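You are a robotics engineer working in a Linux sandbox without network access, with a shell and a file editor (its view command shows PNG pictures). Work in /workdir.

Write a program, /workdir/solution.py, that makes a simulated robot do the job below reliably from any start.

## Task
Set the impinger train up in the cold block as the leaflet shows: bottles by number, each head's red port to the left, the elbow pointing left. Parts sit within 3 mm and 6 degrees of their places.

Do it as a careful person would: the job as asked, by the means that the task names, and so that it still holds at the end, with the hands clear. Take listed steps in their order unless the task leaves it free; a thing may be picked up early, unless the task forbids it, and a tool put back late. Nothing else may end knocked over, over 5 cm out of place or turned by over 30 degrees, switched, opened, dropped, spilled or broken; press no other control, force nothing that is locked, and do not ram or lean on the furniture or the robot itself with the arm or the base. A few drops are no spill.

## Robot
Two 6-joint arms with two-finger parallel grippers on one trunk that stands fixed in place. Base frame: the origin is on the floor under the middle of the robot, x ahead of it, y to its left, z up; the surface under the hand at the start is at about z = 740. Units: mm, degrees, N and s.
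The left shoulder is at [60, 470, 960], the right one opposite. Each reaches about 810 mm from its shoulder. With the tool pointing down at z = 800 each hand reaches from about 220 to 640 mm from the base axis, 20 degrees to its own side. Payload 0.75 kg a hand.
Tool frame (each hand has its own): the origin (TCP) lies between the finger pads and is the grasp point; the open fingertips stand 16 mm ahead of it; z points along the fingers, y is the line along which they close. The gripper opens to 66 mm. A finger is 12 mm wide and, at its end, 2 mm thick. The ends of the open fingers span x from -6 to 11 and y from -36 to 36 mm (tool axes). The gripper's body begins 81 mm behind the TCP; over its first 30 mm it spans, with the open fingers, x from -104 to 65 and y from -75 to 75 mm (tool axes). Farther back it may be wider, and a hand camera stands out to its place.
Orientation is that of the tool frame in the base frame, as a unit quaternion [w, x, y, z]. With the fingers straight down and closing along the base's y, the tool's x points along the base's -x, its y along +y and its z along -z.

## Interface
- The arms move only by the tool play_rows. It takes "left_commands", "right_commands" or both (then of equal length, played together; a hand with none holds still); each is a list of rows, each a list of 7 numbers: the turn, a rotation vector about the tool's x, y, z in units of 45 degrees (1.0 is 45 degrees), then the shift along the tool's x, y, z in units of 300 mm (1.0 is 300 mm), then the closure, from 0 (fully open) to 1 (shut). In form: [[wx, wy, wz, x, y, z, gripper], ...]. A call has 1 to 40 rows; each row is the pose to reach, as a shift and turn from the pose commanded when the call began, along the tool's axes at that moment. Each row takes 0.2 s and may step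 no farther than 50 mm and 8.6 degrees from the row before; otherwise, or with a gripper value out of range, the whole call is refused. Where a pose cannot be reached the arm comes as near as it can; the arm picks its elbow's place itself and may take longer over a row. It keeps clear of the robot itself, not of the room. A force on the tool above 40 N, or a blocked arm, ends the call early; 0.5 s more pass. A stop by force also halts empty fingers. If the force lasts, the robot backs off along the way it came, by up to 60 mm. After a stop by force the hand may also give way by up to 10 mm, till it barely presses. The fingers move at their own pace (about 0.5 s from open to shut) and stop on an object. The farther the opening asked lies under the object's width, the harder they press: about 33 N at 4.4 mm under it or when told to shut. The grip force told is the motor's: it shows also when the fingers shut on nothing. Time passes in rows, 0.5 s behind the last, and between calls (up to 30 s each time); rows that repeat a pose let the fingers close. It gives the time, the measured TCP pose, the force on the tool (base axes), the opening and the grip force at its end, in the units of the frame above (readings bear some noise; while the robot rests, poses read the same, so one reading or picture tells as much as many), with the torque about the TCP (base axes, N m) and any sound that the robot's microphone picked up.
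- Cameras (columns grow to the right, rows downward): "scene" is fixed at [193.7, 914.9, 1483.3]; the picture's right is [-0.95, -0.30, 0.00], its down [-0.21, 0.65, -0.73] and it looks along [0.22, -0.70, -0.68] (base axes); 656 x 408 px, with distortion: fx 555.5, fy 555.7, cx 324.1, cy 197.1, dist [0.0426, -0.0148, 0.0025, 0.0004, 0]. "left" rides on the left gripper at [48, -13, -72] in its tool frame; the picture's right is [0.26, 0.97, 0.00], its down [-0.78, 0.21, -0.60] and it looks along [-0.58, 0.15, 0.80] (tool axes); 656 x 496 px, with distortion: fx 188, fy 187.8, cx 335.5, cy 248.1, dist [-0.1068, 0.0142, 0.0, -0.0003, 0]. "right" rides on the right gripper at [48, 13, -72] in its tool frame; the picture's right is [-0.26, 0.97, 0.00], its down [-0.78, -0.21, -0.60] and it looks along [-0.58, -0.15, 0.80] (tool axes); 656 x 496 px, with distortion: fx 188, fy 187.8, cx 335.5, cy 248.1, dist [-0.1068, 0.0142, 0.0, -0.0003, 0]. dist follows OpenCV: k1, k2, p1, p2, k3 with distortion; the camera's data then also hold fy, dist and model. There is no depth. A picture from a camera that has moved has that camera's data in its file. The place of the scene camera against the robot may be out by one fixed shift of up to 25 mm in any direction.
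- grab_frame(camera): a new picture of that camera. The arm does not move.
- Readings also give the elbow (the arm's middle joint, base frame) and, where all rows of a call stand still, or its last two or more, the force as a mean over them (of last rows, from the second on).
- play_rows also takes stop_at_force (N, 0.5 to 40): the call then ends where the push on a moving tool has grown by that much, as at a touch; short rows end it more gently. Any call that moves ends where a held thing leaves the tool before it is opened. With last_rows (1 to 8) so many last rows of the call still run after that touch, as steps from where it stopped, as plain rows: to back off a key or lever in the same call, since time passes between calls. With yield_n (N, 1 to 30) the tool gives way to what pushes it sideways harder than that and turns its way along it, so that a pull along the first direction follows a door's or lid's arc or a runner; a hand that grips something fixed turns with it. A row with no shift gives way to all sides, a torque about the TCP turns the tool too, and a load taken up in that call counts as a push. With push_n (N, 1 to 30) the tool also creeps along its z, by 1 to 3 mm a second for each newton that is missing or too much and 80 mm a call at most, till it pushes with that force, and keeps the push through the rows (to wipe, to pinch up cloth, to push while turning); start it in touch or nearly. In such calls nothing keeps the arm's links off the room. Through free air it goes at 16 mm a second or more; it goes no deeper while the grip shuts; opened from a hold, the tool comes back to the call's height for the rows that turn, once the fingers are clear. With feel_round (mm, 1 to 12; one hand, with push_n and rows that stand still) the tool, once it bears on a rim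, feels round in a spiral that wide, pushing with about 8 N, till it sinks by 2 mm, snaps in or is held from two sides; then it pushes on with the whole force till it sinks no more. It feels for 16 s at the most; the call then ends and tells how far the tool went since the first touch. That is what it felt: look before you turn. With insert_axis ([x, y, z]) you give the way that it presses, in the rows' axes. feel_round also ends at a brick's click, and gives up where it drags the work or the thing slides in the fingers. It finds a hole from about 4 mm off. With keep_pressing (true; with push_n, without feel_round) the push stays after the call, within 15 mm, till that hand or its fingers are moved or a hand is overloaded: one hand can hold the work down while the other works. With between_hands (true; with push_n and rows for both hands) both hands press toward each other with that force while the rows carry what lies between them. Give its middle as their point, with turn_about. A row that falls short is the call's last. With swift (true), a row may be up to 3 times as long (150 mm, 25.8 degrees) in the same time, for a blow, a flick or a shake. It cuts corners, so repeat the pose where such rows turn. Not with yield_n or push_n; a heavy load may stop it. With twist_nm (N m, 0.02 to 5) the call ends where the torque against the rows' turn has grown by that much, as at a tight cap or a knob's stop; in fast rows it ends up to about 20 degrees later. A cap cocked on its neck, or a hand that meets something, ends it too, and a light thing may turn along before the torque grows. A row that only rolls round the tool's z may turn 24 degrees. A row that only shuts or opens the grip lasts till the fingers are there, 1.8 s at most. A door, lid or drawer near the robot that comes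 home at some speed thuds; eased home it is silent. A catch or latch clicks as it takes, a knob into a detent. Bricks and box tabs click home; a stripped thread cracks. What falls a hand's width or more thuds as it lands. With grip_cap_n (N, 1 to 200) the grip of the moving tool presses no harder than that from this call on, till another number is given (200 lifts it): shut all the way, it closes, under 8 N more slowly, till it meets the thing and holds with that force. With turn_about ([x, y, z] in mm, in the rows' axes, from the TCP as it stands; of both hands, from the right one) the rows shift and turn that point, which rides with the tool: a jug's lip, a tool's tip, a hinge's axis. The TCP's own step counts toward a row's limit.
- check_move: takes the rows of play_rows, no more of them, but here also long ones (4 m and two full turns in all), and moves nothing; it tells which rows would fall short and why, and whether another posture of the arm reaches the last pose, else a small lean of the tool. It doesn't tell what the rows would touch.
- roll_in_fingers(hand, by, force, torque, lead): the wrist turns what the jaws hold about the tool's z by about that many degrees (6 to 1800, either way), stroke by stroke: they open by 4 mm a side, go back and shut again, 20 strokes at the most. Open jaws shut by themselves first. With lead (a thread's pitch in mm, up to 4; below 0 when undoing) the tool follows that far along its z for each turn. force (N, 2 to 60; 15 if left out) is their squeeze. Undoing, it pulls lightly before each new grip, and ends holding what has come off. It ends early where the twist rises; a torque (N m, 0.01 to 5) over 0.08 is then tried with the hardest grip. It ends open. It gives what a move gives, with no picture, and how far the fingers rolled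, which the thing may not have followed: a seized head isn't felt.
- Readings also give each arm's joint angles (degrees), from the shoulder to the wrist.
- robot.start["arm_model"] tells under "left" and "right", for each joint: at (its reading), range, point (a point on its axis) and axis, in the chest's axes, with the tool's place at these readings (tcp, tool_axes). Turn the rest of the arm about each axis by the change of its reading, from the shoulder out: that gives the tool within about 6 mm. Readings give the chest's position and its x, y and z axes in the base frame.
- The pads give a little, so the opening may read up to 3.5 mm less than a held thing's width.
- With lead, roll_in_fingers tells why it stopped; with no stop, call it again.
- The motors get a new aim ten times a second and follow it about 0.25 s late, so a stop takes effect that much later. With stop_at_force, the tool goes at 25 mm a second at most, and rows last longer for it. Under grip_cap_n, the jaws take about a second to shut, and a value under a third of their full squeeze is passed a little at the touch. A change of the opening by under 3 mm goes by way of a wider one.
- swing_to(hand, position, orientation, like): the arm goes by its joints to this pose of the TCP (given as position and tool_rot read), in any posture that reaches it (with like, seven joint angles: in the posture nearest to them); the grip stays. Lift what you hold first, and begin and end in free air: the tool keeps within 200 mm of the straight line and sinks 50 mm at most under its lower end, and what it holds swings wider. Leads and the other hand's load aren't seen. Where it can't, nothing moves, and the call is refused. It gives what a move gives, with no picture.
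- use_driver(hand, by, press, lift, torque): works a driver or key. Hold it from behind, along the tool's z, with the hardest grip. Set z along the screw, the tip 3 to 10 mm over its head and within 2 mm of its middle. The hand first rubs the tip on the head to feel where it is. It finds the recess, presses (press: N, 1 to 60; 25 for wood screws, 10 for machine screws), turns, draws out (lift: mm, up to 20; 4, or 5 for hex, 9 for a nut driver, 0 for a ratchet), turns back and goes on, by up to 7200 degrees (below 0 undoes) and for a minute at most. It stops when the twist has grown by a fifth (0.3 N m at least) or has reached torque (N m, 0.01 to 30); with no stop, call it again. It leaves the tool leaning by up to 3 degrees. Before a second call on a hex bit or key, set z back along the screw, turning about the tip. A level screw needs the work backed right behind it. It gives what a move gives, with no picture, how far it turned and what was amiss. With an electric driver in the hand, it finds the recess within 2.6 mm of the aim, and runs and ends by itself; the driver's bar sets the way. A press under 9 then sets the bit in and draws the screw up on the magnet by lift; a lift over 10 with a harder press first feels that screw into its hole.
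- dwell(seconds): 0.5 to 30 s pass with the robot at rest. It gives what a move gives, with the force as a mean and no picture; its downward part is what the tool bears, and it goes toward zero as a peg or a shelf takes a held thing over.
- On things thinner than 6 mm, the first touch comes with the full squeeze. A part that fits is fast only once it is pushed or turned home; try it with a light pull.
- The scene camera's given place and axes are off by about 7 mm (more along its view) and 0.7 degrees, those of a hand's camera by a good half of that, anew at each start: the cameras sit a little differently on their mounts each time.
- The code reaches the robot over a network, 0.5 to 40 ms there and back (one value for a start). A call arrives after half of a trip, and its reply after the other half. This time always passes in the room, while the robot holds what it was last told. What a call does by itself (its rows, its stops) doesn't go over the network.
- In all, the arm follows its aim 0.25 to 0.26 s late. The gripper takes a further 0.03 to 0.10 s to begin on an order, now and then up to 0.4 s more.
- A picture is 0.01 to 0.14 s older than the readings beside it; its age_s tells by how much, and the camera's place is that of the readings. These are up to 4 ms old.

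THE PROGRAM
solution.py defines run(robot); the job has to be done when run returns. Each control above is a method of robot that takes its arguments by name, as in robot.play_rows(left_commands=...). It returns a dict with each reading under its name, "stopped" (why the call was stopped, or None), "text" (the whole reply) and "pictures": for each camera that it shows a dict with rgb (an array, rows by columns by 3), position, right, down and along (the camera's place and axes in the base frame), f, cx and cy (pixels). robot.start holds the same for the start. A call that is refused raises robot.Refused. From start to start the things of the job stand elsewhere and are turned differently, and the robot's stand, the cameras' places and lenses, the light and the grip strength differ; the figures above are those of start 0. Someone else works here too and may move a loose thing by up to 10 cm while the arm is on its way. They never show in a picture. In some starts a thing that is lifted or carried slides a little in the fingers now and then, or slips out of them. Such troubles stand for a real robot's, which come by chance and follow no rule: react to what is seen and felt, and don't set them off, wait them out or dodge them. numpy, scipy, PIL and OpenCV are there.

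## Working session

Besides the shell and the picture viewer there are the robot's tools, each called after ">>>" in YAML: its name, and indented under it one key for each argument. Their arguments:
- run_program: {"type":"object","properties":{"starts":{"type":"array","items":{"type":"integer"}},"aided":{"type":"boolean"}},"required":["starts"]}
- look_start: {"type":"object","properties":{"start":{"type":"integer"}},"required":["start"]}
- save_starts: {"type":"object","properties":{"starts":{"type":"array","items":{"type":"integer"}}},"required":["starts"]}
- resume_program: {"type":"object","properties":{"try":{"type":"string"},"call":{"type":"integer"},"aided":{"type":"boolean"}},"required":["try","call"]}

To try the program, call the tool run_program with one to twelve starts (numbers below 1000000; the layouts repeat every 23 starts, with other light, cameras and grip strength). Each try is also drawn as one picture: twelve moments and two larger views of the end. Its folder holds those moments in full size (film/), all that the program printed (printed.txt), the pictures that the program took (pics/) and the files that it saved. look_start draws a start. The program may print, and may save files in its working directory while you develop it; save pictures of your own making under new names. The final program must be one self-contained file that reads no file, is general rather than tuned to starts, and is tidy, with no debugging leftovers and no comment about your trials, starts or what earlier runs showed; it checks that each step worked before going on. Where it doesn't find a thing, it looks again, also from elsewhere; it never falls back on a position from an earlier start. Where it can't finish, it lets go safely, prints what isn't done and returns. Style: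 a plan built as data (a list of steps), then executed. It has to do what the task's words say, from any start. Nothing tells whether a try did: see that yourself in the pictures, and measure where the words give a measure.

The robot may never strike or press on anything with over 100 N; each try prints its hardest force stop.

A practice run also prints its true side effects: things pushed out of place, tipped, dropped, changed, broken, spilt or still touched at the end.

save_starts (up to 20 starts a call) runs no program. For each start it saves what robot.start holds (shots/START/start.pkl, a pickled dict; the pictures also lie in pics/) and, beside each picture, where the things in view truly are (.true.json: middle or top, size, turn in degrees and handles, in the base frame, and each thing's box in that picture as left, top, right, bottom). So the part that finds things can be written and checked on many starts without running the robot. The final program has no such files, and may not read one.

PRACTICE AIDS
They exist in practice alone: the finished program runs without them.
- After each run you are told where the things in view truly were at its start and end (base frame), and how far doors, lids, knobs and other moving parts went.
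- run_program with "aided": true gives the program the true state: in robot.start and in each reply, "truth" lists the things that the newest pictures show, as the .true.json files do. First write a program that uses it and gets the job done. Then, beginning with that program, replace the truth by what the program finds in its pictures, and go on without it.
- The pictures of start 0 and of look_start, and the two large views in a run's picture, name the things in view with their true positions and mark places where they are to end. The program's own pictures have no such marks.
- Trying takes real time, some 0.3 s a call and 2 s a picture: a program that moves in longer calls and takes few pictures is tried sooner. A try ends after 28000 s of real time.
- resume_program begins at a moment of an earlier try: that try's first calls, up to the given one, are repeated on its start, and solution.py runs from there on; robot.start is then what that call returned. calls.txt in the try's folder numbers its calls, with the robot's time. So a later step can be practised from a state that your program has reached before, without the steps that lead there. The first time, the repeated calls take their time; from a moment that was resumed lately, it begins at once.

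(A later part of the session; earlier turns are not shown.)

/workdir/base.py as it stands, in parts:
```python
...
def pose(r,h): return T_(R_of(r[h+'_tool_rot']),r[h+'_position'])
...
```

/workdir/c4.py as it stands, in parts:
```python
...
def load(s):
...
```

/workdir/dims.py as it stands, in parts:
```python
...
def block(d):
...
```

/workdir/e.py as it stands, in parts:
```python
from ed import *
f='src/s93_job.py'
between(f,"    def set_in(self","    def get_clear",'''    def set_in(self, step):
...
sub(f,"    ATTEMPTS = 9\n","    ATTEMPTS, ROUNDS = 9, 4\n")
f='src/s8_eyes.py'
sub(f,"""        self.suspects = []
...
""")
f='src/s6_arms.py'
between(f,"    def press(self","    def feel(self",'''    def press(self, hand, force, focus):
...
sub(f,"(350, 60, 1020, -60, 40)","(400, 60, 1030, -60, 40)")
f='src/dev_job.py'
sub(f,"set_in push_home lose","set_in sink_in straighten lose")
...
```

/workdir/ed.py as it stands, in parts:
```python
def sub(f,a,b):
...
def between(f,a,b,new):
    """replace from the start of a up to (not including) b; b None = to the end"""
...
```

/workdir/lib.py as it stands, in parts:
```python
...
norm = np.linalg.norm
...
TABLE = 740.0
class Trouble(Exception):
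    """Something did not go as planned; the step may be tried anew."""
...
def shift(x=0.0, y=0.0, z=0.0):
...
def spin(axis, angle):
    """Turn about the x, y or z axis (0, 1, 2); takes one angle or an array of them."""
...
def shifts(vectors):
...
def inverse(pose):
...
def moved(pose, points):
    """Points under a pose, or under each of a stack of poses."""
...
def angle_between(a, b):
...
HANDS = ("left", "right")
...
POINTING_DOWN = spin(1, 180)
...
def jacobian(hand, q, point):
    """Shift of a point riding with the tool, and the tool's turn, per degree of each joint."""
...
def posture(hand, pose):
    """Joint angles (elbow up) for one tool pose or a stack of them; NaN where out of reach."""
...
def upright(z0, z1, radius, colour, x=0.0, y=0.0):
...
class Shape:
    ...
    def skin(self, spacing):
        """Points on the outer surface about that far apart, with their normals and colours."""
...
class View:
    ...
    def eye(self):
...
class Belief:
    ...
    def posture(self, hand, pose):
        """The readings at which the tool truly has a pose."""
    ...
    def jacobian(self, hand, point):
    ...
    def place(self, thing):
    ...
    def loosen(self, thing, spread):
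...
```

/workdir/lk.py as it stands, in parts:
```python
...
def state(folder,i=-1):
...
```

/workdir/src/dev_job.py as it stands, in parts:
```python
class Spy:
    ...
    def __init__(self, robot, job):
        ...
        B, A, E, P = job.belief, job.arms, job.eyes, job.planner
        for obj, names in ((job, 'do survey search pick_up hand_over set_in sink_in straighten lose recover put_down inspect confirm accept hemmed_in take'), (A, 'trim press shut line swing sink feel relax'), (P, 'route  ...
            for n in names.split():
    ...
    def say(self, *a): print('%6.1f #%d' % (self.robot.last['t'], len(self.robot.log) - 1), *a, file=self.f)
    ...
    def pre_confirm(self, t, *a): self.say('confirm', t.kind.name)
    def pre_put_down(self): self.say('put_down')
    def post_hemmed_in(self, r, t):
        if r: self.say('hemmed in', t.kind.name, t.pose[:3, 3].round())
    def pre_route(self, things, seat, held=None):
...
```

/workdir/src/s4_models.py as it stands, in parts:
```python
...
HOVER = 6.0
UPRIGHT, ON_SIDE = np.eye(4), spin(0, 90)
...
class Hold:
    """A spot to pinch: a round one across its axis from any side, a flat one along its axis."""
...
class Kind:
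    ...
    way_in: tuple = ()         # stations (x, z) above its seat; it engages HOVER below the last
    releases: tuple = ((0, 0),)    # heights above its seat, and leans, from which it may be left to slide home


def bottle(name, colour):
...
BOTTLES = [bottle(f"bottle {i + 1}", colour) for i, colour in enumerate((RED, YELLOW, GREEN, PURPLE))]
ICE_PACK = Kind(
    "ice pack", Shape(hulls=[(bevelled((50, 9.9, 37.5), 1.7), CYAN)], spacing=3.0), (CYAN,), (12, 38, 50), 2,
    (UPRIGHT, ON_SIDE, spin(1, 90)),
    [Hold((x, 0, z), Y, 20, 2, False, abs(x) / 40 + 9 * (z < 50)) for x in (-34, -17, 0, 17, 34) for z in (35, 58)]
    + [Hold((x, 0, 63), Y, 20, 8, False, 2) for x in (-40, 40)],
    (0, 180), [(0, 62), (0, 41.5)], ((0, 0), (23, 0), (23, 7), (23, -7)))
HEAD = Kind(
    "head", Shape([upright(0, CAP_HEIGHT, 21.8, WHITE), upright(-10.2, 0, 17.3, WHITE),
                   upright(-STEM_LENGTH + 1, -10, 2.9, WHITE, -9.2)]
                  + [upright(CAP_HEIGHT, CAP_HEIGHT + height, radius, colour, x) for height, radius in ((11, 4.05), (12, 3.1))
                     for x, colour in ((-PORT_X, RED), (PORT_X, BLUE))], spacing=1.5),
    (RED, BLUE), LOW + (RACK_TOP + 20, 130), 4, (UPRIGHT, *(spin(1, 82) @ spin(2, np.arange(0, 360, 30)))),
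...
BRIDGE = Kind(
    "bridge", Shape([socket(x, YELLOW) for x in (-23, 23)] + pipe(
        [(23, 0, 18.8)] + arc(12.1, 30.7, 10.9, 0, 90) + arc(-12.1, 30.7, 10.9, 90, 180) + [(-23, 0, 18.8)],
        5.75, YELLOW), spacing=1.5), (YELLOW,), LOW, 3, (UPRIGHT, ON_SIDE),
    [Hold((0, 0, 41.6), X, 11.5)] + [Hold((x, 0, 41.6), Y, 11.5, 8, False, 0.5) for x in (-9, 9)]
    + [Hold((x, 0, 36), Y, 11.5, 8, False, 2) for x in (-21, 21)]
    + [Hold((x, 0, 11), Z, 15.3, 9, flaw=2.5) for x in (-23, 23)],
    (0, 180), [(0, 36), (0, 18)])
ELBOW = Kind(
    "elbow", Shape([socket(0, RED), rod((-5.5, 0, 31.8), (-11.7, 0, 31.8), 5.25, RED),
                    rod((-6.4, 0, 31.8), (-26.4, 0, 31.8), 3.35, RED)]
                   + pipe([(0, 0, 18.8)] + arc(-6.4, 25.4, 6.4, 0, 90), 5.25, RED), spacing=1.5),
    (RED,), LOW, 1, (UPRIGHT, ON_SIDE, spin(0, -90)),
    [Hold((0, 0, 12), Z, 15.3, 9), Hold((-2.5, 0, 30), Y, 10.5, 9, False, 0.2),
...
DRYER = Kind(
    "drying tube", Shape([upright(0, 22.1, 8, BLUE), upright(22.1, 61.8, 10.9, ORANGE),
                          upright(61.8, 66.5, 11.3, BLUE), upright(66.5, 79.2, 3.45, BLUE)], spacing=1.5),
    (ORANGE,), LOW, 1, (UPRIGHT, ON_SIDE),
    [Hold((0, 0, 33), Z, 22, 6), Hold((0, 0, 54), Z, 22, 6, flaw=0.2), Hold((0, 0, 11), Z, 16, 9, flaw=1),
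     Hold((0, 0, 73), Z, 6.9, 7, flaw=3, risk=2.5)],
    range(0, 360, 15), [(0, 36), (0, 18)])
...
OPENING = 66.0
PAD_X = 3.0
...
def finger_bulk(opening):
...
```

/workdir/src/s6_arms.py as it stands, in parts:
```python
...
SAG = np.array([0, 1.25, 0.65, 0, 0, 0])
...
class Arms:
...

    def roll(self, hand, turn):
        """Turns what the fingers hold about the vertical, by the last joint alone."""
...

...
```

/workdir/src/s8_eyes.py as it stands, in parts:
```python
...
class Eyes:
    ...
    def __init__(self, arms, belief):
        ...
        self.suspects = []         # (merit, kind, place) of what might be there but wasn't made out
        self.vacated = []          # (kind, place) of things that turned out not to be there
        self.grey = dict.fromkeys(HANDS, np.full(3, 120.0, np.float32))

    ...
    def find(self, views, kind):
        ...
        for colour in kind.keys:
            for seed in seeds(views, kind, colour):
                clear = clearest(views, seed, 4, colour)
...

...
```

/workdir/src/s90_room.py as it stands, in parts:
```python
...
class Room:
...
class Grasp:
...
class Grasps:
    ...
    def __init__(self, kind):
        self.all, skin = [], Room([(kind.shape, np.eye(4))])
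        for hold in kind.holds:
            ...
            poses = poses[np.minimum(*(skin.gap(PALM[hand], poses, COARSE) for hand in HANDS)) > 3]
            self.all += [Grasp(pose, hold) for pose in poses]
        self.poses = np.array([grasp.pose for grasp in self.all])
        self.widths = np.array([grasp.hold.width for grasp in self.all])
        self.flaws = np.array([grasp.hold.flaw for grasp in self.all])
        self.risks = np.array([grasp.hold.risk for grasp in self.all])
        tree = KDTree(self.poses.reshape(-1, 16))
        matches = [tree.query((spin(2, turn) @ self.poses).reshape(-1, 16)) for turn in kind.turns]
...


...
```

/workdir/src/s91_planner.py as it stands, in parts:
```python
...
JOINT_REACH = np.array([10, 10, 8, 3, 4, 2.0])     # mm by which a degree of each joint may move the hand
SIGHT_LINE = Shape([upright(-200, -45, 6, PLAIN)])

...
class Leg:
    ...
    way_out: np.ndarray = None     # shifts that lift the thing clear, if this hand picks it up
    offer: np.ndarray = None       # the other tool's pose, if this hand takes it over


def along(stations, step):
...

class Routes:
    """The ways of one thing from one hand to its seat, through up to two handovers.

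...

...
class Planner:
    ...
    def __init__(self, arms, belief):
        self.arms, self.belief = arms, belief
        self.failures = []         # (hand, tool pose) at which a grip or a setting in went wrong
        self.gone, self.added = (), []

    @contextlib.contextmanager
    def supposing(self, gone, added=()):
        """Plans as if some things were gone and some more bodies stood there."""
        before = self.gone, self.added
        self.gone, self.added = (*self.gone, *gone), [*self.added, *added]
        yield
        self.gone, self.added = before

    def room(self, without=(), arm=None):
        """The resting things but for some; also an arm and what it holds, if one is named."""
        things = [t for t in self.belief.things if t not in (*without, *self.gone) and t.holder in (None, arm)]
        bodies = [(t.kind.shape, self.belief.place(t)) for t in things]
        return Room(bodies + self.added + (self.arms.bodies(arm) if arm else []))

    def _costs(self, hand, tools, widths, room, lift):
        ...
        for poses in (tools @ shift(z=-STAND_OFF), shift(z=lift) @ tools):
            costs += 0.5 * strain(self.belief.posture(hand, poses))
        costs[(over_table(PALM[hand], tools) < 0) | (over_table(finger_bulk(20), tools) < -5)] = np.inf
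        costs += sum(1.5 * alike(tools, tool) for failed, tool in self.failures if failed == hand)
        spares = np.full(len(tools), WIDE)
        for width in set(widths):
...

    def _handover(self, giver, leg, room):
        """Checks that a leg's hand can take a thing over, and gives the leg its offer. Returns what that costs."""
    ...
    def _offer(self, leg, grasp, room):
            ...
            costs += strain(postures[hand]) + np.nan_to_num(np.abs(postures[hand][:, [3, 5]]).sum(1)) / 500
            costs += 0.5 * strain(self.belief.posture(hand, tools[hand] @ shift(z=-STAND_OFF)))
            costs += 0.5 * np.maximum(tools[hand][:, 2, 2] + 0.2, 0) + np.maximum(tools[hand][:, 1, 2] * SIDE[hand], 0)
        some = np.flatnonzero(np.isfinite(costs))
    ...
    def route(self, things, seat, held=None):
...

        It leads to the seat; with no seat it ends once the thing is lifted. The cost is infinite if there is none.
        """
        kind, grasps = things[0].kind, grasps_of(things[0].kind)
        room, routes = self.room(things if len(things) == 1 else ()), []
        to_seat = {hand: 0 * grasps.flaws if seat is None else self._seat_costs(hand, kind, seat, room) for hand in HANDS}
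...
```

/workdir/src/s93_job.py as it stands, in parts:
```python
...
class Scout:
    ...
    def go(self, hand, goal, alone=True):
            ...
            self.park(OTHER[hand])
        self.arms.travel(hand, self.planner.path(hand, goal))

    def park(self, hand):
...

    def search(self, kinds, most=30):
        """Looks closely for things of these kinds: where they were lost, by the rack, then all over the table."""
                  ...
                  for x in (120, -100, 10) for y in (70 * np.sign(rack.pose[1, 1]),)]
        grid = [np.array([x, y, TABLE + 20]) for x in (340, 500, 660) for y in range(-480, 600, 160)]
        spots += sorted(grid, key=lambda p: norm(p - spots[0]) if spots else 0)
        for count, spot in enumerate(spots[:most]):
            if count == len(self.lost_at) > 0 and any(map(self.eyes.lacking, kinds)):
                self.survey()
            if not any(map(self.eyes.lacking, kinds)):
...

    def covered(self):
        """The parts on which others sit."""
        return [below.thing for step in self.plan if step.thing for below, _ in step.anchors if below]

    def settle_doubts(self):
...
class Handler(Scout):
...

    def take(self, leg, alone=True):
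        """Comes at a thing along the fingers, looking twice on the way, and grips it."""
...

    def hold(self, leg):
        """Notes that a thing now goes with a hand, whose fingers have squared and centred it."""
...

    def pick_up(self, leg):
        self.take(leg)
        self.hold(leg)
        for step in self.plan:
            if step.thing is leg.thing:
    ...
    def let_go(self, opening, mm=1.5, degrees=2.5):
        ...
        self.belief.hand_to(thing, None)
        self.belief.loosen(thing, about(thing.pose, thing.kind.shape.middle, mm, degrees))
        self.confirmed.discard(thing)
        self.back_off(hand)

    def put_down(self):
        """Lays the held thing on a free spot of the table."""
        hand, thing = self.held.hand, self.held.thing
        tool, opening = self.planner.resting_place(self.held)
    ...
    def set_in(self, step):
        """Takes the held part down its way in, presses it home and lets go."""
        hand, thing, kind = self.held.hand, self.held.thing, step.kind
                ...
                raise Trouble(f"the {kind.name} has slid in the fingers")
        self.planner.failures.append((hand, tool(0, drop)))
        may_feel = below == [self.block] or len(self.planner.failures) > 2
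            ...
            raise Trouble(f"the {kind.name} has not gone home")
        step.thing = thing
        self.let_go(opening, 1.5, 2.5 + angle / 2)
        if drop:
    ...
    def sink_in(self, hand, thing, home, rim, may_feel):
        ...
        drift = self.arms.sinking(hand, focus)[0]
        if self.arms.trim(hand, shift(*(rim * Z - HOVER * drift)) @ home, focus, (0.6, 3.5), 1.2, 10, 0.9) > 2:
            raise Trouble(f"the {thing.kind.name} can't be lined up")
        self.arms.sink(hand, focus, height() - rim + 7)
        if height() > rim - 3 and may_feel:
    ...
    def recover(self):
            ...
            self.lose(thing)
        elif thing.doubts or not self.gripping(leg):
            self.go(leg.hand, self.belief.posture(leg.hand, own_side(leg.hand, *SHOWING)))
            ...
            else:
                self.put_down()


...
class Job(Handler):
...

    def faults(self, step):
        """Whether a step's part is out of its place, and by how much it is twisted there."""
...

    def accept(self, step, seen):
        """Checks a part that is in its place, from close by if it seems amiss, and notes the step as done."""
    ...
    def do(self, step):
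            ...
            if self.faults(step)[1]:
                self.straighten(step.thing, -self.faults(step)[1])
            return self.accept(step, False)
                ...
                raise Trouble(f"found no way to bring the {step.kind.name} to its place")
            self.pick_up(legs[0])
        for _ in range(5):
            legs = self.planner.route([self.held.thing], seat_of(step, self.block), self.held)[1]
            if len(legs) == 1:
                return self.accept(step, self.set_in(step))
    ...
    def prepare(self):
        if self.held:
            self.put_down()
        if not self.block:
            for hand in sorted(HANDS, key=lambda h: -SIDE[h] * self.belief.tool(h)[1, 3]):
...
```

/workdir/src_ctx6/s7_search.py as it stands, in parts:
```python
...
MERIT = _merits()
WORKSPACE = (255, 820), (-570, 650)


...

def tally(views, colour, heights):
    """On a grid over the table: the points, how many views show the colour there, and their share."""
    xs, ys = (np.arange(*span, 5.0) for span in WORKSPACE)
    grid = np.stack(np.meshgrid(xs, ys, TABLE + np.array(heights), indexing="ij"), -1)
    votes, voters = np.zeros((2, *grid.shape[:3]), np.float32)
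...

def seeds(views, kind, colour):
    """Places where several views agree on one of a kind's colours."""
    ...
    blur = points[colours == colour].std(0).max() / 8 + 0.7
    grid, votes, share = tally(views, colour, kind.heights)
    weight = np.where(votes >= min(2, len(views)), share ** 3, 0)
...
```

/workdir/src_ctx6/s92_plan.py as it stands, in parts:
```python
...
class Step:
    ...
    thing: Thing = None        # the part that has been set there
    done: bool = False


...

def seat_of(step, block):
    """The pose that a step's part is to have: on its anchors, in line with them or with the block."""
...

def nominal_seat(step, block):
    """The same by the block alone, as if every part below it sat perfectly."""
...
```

```bash
cd /workdir && rm -rf src_ctx7 && cp -r src src_ctx7 && python - <<'E'
from ed import *
# ---- arms
f='src/s6_arms.py'
sub(f,'''    def roll(self, hand, turn):''','''    def bear_along(self, hand, poses, force):
        """Takes the tool through poses while it pushes down with about that force."""
        qs = self.belief.posture(hand, poses)
        push = np.array([-force * jacobian(hand, q, pose[:3, 3])[2] / STIFFNESS for q, pose in zip(qs, poses)])
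        lead = FRICTION * np.tanh(np.vstack([push[:1], np.diff(qs, axis=0)]) / 0.25)
        self.play(hand, qs - SAG + push + lead, step=8, rest=2)

    def roll(self, hand, turn):''')
# ---- models
f='src/s4_models.py'
sub(f,"Hold((0, 0, 73), Z, 6.9, 7, flaw=3, risk=2.5)]","Hold((0, 0, 75), Z, 6.9, 10, flaw=3, risk=2.5)]")
# ---- search
f='src/s7_search.py'
sub(f,"WORKSPACE = (255, 820), (-570, 650)\n","WORKSPACE, WHOLE_TABLE = ((255, 820), (-570, 650)), ((240, 860), (-740, 800))\n")
sub(f,"def tally(views, colour, heights):","def tally(views, colour, heights, area):")
sub(f,"for span in WORKSPACE)\n    grid = np.stack(np.meshgrid(xs, ys, TABLE","for span in area)\n    grid = np.stack(np.meshgrid(xs, ys, TABLE")
sub(f,"def seeds(views, kind, colour):","def seeds(views, kind, colour, area=WORKSPACE):")
sub(f,"tally(views, colour, kind.heights)","tally(views, colour, kind.heights, area)")
f='src/s8_eyes.py'
sub(f,"for seed in seeds(views, kind, colour):","for seed in seeds(views, kind, colour, self.area):")
sub(f,"        self.vacated = []  ","        self.area = WORKSPACE      # where parts are sought\n        self.vacated = []  ")
# ---- room
f='src/s90_room.py'
sub(f,"""        self.risks = np.array([grasp.hold.risk for grasp in self.all])
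""","""        self.risks = np.array([grasp.hold.risk for grasp in self.all]) + 1.5 * np.maximum(0.5 - np.array(margins), 0)
""")
sub(f,"        self.all, skin = [], Room([(kind.shape, np.eye(4))])","        self.all, margins, skin = [], [], Room([(kind.shape, np.eye(4))])")
sub(f,"""            self.all += [Grasp(pose, hold) for pose in poses]
""","""            self.all += [Grasp(pose, hold) for pose in poses]
            margins += list(np.min([skin.gap(finger_bulk(round(hold.width + 3)), poses @ shift(x, 0, 1.5)) for x in (-1.5, 1.5)], 0))
""")
# ---- planner
f='src/s91_planner.py'
sub(f,"""    offer: np.ndarray = None       # the other tool's pose, if this hand takes it over
""","""    offer: np.ndarray = None       # the other tool's pose, if this hand takes it over
    sweep: np.ndarray = None       # the tool's poses, from where it first is, if this hand only stands the thing up
""")
sub(f,'''class Routes:''','''def lies_flat(thing):
    return thing.kind is ICE_PACK and not thing.holder and abs(thing.pose[2, 1]) > 0.9


def rolling(flat, turn, along_edge, drag):
    """How a pack that lies flat, too wide for the fingers, is dragged a way and then rolled upright.

    One fingertip bears on its top and one against its side. Returns the tool's poses, the wrist
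    turned by turn, and the pack's.
    """
    _, half_thickness, width = ICE_PACK.shape.high
    tip, angles = np.array([width + 2.5, along_edge, 7]), np.linspace(0, 90, 19)
    slope = np.degrees(np.arcsin((2 * half_thickness - tip[2]) / STRADDLE.width))
    edge = flat @ shift(z=-half_thickness) @ shift(x=-width / 2)
    edges = shifts(along(np.array([0 * Z, drag]), 12)[:-1]) @ edge
    rolls = shift(*drag) @ edge @ shifts(np.outer(-angles / 15, X))
    hand = spin(1, slope) @ shift(x=-STRADDLE.width / 2) @ POINTING_DOWN @ spin(2, turn) @ shift(-PAD_X, 0, -15.5)
    tools = rolls @ shifts(moved(spin(1, -angles), tip[None])[:, 0]) @ spin(1, -np.minimum(angles, 68))
    return np.vstack([edges @ shift(*tip), tools]) @ hand, np.vstack([edges, rolls @ spin(1, -angles)]) @ inverse(edge)


class Routes:''')
sub(f,"SIGHT_LINE = Shape","STRADDLE = Hold(0 * Z, Z, 61)      # how far apart the fingertips are on a pack that lies flat\nSIGHT_LINE = Shape")
sub(f,"        self.failures = []         # (hand, tool pose) at which a grip or a setting in went wrong\n","        self.failures = []         # (hand, tool pose) at which something went wrong\n")
sub(f,'''    def room(self, without=(), arm=None):''','''    @contextlib.contextmanager
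    def trying(self, hand, tool):
        """Notes a tool pose as one to avoid if what is done there goes wrong."""
        try:
            yield
        except Trouble:
            self.failures.append((hand, tool))
            raise

    def _ill_luck(self, hand, tools):
        return sum(2.0 * alike(tools, tool) for failed, tool in self.failures if failed == hand)

    def room(self, without=(), arm=None):''')
sub(f,"            costs += 0.5 * strain(self.belief.posture(hand, poses))\n        costs[(over","            costs += 0.5 * strain(self.belief.posture(hand, poses)) + self._ill_luck(hand, poses)\n        costs[(over")
sub(f,"        costs += sum(1.5 * alike(tools, tool) for failed, tool in self.failures if failed == hand)\n","        costs += self._ill_luck(hand, tools)\n")
sub(f,"""            costs += 0.5 * strain(self.belief.posture(hand, tools[hand] @ shift(z=-STAND_OFF)))
""","""            back = tools[hand] @ shift(z=-STAND_OFF)
            costs += 0.5 * strain(self.belief.posture(hand, back)) + self._ill_luck(hand, back) + self._ill_luck(hand, tools[hand])
""")
sub(f,'''    def _handover(self, giver, leg, room):''','''    def _standing_up(self, thing):
        """The cost and the one leg of the best way to stand up a pack that lies flat."""
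        room, options, best = self.room([thing]), [], (np.inf, [])
        middle, heading = moved(thing.pose, thing.kind.shape.middle), np.degrees(np.arctan2(*thing.pose[1::-1, 2]))
        drags = [0 * Z] + [far * spin(2, way)[:3, 0] for far in (70, 140) for way in range(0, 360, 45)]
        for hand, side, turn, along_edge, drag in itertools.product(HANDS, (0, 180), (90, 270), (0, -20, 20), drags):
            tools, motions = rolling(shift(*middle) @ spin(2, heading + side), turn, along_edge, drag)
            passed = np.vstack([tools[[0, -1]] @ shift(z=-STAND_OFF), tools[::2]])
            postures, x = self.belief.posture(hand, passed), moved(motions[-1], middle)[0]
            cost = strain(postures).max() + self._ill_luck(hand, passed[2]) + (norm(drag) + abs(along_edge)) / 60
            if np.isfinite(cost) and np.abs(np.diff(postures[2:], axis=0)).max() < 35:
                options.append((cost + max(340 - x, x - 620, 0) / 20, hand, tools, motions, passed, postures))
        for cost, hand, tools, motions, passed, postures in sorted(options, key=lambda o: o[0])[:150]:
            if cost < best[0]:
                gaps = room.gap(thing.kind.shape, motions[::2] @ thing.pose, COARSE)
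                cost += tightness(gaps.min() + max(0, 8 - gaps[0]), 5)
            if cost < best[0]:
                fingers, rest = room.arm_gaps(hand, postures, passed, OPENING)
                cost += tightness(fingers.min(), 3) + tightness(rest.min(), 7)
            if cost < best[0]:
                reach = inverse(thing.pose) @ tools[0]
                best = cost, [Leg(thing, hand, Grasp(reach, STRADDLE), reach, sweep=inverse(tools[0]) @ tools)]
        return best[0] + 3 * HANDOVER_COST, best[1]

    def _handover(self, giver, leg, room):''')
sub(f,'''        kind, grasps = things[0].kind, grasps_of(things[0].kind)
''','''        if all(map(lies_flat, things)):
            return min(map(self._standing_up, things), key=lambda way: way[0])
        kind, grasps = things[0].kind, grasps_of(things[0].kind)
''')
sub(f,"It leads to the seat; with no seat it ends once the thing is lifted. The cost is infinite if there is none.\n","It leads to the seat; with no seat it ends once the thing is lifted, and for a flat pack once that stands.\n        The cost is infinite if there is none.\n")
# ---- plan
f='src/s92_plan.py'
sub(f,"    done: bool = False\n","    tries: int = 0\n    done: bool = False\n")
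between(f,"def seat_of(step, block):","def nominal_seat",'''def twist_in(pose, frame):
    """By how much a pose is turned about a frame's z."""
    gap = inverse(frame) @ pose
    return np.degrees(np.arctan2(gap[1, 0], gap[0, 0]))


def seat_of(step, block):
    """The pose that a step's part is to have: on its anchors, in line with them or with the block.

    A head that is a little twisted counts as straight, so that what goes onto it turns it back.
    """
    bases = [(below.thing if below else block).pose for below, _ in step.anchors]
    points = np.array([moved(base @ spin(2, np.clip(-twist_in(base, block.pose), -3, 3)), np.array(point))
                       for base, (_, point) in zip(bases, step.anchors)])
    line = points[-1] - points[0] if len(points) > 1 else block.pose[:3, 0]
    return shift(*points.mean(0)) @ spin(2, np.degrees(np.arctan2(line[1], line[0])))


''')
# ---- job
f='src/s93_job.py'
sub(f,"        self.arms.travel(hand, self.planner.path(hand, goal))\n","        with self.planner.trying(hand, self.belief.tool(hand, goal)):\n            self.arms.travel(hand, self.planner.path(hand, goal))\n")
sub(f,"def search(self, kinds, most=30):","def search(self, kinds, most=40):")
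sub(f,"for y in range(-480, 600, 160)]","for y in range(-640, 700, 160)]")
sub(f,"""        for count, spot in enumerate(spots[:most]):
""","""        for count, spot in enumerate(spots[:most]):
            self.eyes.area = WHOLE_TABLE if self.lost_at or count > 5 else WORKSPACE
""")
sub(f,'''    def covered(self):
        """The parts on which others sit."""
        return [below.thing for step in self.plan if step.thing for below, _ in step.anchors if below]
''','''    def riders(self, step):
        """The steps whose parts sit on that of a step."""
        return [above for above in self.plan if above.thing and any(below is step for below, _ in above.anchors)]

    def covered(self):
        """The parts on which others sit."""
        return [step.thing for step in self.plan if self.riders(step)]
''')
between(f,"    def take(self, leg, alone=True):","    def hold(self, leg):",'''    def approach(self, leg, alone=True, short=0):
        """Comes at a thing along the fingers, looking twice on the way."""
        hand, thing = leg.hand, leg.thing
        planned, seen = self.belief.place(thing), False

        def tool(back):
            return self.belief.place(thing) @ leg.reach @ shift(z=-back)

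        self.go(hand, self.belief.posture(hand, tool(STAND_OFF)), alone)
        self.arms.open_to(hand, leg.grasp.opening)
        self.way_back[hand] = [tool(STAND_OFF)]
        for back in (25, short):
            verdict = self.eyes.look(hand, [thing])[thing]
            seen = seen or verdict
            if verdict is False or not (seen or back > short or thing.holder):
                self.doubt(thing, "is not to be seen where it was")
            distance, angle = difference(thing.kind, self.belief.place(thing), planned, thing.kind.shape.middle)
            if distance > 10 or angle > 12:
                raise Trouble(f"the {thing.kind.name} has moved")
            with self.planner.trying(hand, tool(0)):
                self.arms.line(hand, tool(back))
                self.arms.trim(hand, tool(back), np.zeros(3), (1.3, 2), 2.0, 4)

    def take(self, leg, alone=True):
        """Grips a thing."""
        hand, thing = leg.hand, leg.thing
        self.approach(leg, alone)
        with self.planner.trying(hand, self.belief.tool(hand)):
            self.arms.shut(hand, leg.grasp.hold.width)
            if not self.gripping(leg):
                self.arms.open_to(hand, leg.grasp.opening)
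                self.unsettle(thing, 4, 8)
                self.doubt(thing, "has escaped the fingers")

    def unsettle(self, thing, mm, degrees):
        """Notes that a thing may have moved by about that much."""
        self.belief.loosen(thing, about(thing.pose, thing.kind.shape.middle, mm, degrees))
        self.confirmed.discard(thing)

    def stand_up(self, leg):
        """Rolls a pack that lies flat onto its long edge."""
        hand, thing = leg.hand, leg.thing
        self.approach(leg, short=3)
        tools = thing.pose @ leg.reach @ leg.sweep
        with self.planner.trying(hand, tools[0]):
            self.arms.bear_along(hand, tools[:1], 13)
            self.arms.open_to(hand, leg.grasp.hold.width - 4)
            thing.pose, thing.doubts = tools[-1] @ inverse(leg.reach), DOUBTS
            self.unsettle(thing, 8, 8)
            try:
                self.arms.bear_along(hand, tools, 13)
            finally:
                self.arms.open_to(hand, OPENING)
                self.way_back[hand] = list(shift(z=12) @ self.belief.tool(hand) @ shifts(np.outer((0, -STAND_OFF), Z)))
            self.withdraw(hand)
            thing.pose = stood(thing.pose)
            if not self.confirm(thing, 2) or lies_flat(thing):
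                self.lose(thing)
                raise Trouble(f"the {thing.kind.name} has not stood up")

''')
sub(f,'''    def pick_up(self, leg):
        self.take(leg)''','''    def pick_up(self, leg):
        if lies_flat(leg.thing):
            return self.stand_up(leg)
        self.take(leg)''')
sub(f,"""        self.belief.loosen(thing, about(thing.pose, thing.kind.shape.middle, mm, degrees))
        self.confirmed.discard(thing)
        self.back_off(hand)""","""        self.unsettle(thing, mm, degrees)
        self.back_off(hand)""")
sub(f,'''        """Lays the held thing on a free spot of the table."""
''','''        """Lays the held thing, if there is one, on a free spot of the table."""
        if not self.held:
            return
''')
between(f,"        self.planner.failures.append((hand, tool(0, drop)))","        step.thing = thing\n        self.let_go(opening",'''        step.tries += 1
        with self.planner.trying(hand, tool(0, drop)):
            try:
                self.sink_in(hand, thing, tool(0, drop), kind.way_in[-1][1] - HOVER - drop, below == [self.block] or step.tries > 2)
            finally:
                self.jostled(below)
            for force in (0,) if drop else (0, 5, 12):
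                self.arms.press(hand, force, thing.pose[:3, 3])
                self.check_hold(below)
                if self.belief.place(thing)[2, 3] - part(0, drop)[2, 3] < 3.2:
                    break
                self.jostled(below)
            distance, angle = difference(kind, self.belief.place(thing), part(0, drop))
            if distance > 5.5 or angle > 15:
                raise Trouble(f"the {kind.name} has not gone home")
''')
sub(f,"Takes the held part down its way in, presses it home and lets go.","Takes the held part down its way in, presses it home if it sticks, and lets go.")
sub(f,"""1.2, 10, 0.9) > 2:
""","""1.2, 10, 0.9) > 2:
            self.arms.command[hand] = None
""")
sub(f,"        elif thing.doubts or not self.gripping(leg):","        elif thing.doubts or not self.gripping(leg) or not self.eyes.look(leg.hand)[thing]:")
between(f,"    def faults(self, step):","    def accept(self",'''    def heed_sockets(self):
        """Notes how the heads whose ports are hidden are turned, from the two sockets that sit on each."""
        for step in self.plan:
            if step.thing and len(self.riders(step)) == 2:
                ends = [moved(inverse(step.thing.pose) @ above.thing.pose, np.outer(above.kind.sockets, X)) for above in self.riders(step)]
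                red, blue = sorted((min(points, key=norm) for points in ends), key=lambda point: point[0])
                step.thing.pose = step.thing.pose @ spin(2, np.degrees(np.arctan2(*(blue - red)[1::-1])))

    def faults(self, step):
        """Whether a step's part is out of its place, and by how much it is to be turned there."""
        self.heed_sockets()
        seat, turns = seat_of(step, self.block), len(step.kind.turns)
        twist = (twist_in(step.thing.pose, seat) + 180 / turns) % (360 / turns) - 180 / turns
        astray = (norm((step.thing.pose - seat)[:3, 3]) > 2.7 or angle_between(step.thing.pose[:3, 2], Z) > 6
                  or (turns == 2 and abs(twist) > 5))
        twisted = turns == 1 and abs(twist) > 4.2 and len(self.riders(step)) != 1
        return astray and not self.riders(step), -twist * twisted

''')
sub(f,"self.straighten(step.thing, -self.faults(step)[1])","self.straighten(step.thing, self.faults(step)[1])")
sub(f,"""            self.pick_up(legs[0])
        for _ in range(5):""","""            self.pick_up(legs[0])
            if not self.held:
                return self.do(step)
        for _ in range(5):""")
sub(f,"""        if self.held:
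            self.put_down()
        if not self.block:""","""        self.put_down()
        if not self.block:""")
sub(f,"""                if self.held:
                    self.put_down()
                break""","""                self.put_down()
                break""")
f='src/s4_models.py'
sub(f,"from which it may be left to slide home\n","from which it may be left to slide home\n    sockets: tuple = (0,)      # the x of those by which it sits on ports\n")
sub(f,"    (0, 180), [(0, 36), (0, 18)])","    (0, 180), [(0, 36), (0, 18)], sockets=(-23, 23))")
f='src/s91_planner.py'
sub(f,"def rolling(flat,",'''def stood(pose):
    """The upright pose of a pack that is nearest to a leaning one."""
    middle = moved(pose, ICE_PACK.shape.middle)
    return shift(*middle[:2], TABLE) @ spin(2, twist_in(pose, UPRIGHT))


def rolling(flat,''')
f='src/dev_job.py'
sub(f,"sink_in straighten","sink_in stand_up straighten")
sub(f,"    def pre_put_down(self): self.say('put_down')","    def pre_put_down(self):\n        if self.job.held: self.say('put_down')\n    def pre_stand_up(self, leg): self.say('STAND_UP', leg.hand, leg.thing.pose[:3, 3].round(), len(leg.sweep))")
E
python build.py; cat > w8.py <<'E'
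from lk import *
J,(things,seat,held)=state('020_start5')
t=time.time(); c,legs=J.planner.route(things,seat); print(c,time.time()-t)
l=legs[0]; T=l.thing.pose@l.reach@l.sweep; print(l.hand,len(T),moved(l.thing.pose,ICE_PACK.shape.middle),T[0][:3,3],T[-1][:3,3],J.belief.posture(l.hand,T[[0,-1]]))
print(stood(T[-1]@inverse(l.reach))[:3,3], (T[-1]@inverse(l.reach))[:3,2]); print(moved(T[0],np.array([[3,30.5,15.5],[3,-30.5,15.5]])))
for s in ('020_start9','020_start11'):
    S=pickle.load(open('runs/%s/states.pkl'%s,'rb')); i=509 if s=='020_start9' else 332
    J,(things,seat,held)=state(s,i); c,legs=J.planner.route(things,seat); l=legs[0]
    print(s,c,[(l.hand,l.grasp.hold.point) for l in legs],angle_between((l.thing.pose@l.reach)[:3,2],-Z),(l.thing.pose@l.reach)[:3,3])
for k in (HEAD,BRIDGE,ELBOW,DRYER,ICE_PACK,BOTTLES[0]):
    g=grasps_of(k); print(k.name,[(sum(o.hold is h for o in g.all),np.percentile([r-h.risk for r,o in zip(g.risks,g.all) if o.hold is h] or [0],[30,70]).round(1).tolist()) for h in k.holds])
E
export OMP_NUM_THREADS=1; python w8.py
```

```text
inf 0.21035075187683105Traceback (most recent call last):
  File "/workdir/w8.py", line 4, in <module>
    l=legs[0]; T=l.thing.pose@l.reach@l.sweep; print(l.hand,len(T),moved(l.thing.pose,ICE_PACK.shape.middle),T[0][:3,3],T[-1][:3,3],J.belief.posture(l.hand,T[[0,-1]]))
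      ~~~~^^^
IndexError: list index out of range
```

```bash
cd /workdir && ls && wc -l src/*.py && cat w8.py
```

```text
a1.py
a10.py
a2.py
a3.py
a4.py
a5.py
a6.py
a7.py
a8.py
a9.py
all1.sh
b1.py
b2.py
b3.py
b4.py
b5.py
b6.py
ba.py
base.py
build.py
c1.py
c2.py
c3.py
c4.py
c5.py
c6.py
c7.py
cam.py
dd.sh
dims.py
dv.py
e.py
e2.py
e3.py
ed.py
f1.py
f2.py
f3.py
f4.py
g1.py
g2.py
g3.py
h1.py
h2.py
h3.py
k1.py
lib.py
lk.py
mount.pkl
p1.py
p2.py
pics
runs
sc.py
scenes
shots
shots007.pkl
sl.py
solution.py
src
src_ctx5
src_ctx6
src_ctx7
start0
t1.py
t2.py
t3.py
t4.py
t5.py
t6.py
t7.py
t8.py
tr.py
u1.py
u2.py
u3.py
u4.py
v
views007.pkl
vis0.py
w1.py
w2.py
w3.py
w4.py
w5.py
w6.py
w7.py
w8.py
y1.py
    92 src/dev_job.py
    40 src/dev_noise.py
    30 src/dev_rec.py
    13 src/dev_survey.py
    58 src/dev_x1.py
   169 src/s1_geom.py
   183 src/s2_shapes.py
   260 src/s3_vision.py
   144 src/s4_models.py
   156 src/s5_belief.py
   212 src/s6_arms.py
   195 src/s7_search.py
   199 src/s8_eyes.py
   187 src/s90_room.py
   461 src/s91_planner.py
    49 src/s92_plan.py
   611 src/s93_job.py
  3059 total
from lk import *
J,(things,seat,held)=state('020_start5')
t=time.time(); c,legs=J.planner.route(things,seat); print(c,time.time()-t)
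l=legs[0]; T=l.thing.pose@l.reach@l.sweep; print(l.hand,len(T),moved(l.thing.pose,ICE_PACK.shape.middle),T[0][:3,3],T[-1][:3,3],J.belief.posture(l.hand,T[[0,-1]]))
print(stood(T[-1]@inverse(l.reach))[:3,3], (T[-1]@inverse(l.reach))[:3,2]); print(moved(T[0],np.array([[3,30.5,15.5],[3,-30.5,15.5]])))
for s in ('020_start9','020_start11'):
    S=pickle.load(open('runs/%s/states.pkl'%s,'rb')); i=509 if s=='020_start9' else 332
    J,(things,seat,held)=state(s,i); c,legs=J.planner.route(things,seat); l=legs[0]
    print(s,c,[(l.hand,l.grasp.hold.point) for l in legs],angle_between((l.thing.pose@l.reach)[:3,2],-Z),(l.thing.pose@l.reach)[:3,3])
for k in (HEAD,BRIDGE,ELBOW,DRYER,ICE_PACK,BOTTLES[0]):
    g=grasps_of(k); print(k.name,[(sum(o.hold is h for o in g.all),np.percentile([r-h.risk for r,o in zip(g.risks,g.all) if o.hold is h] or [0],[30,70]).round(1).tolist()) for h in k.holds])
```

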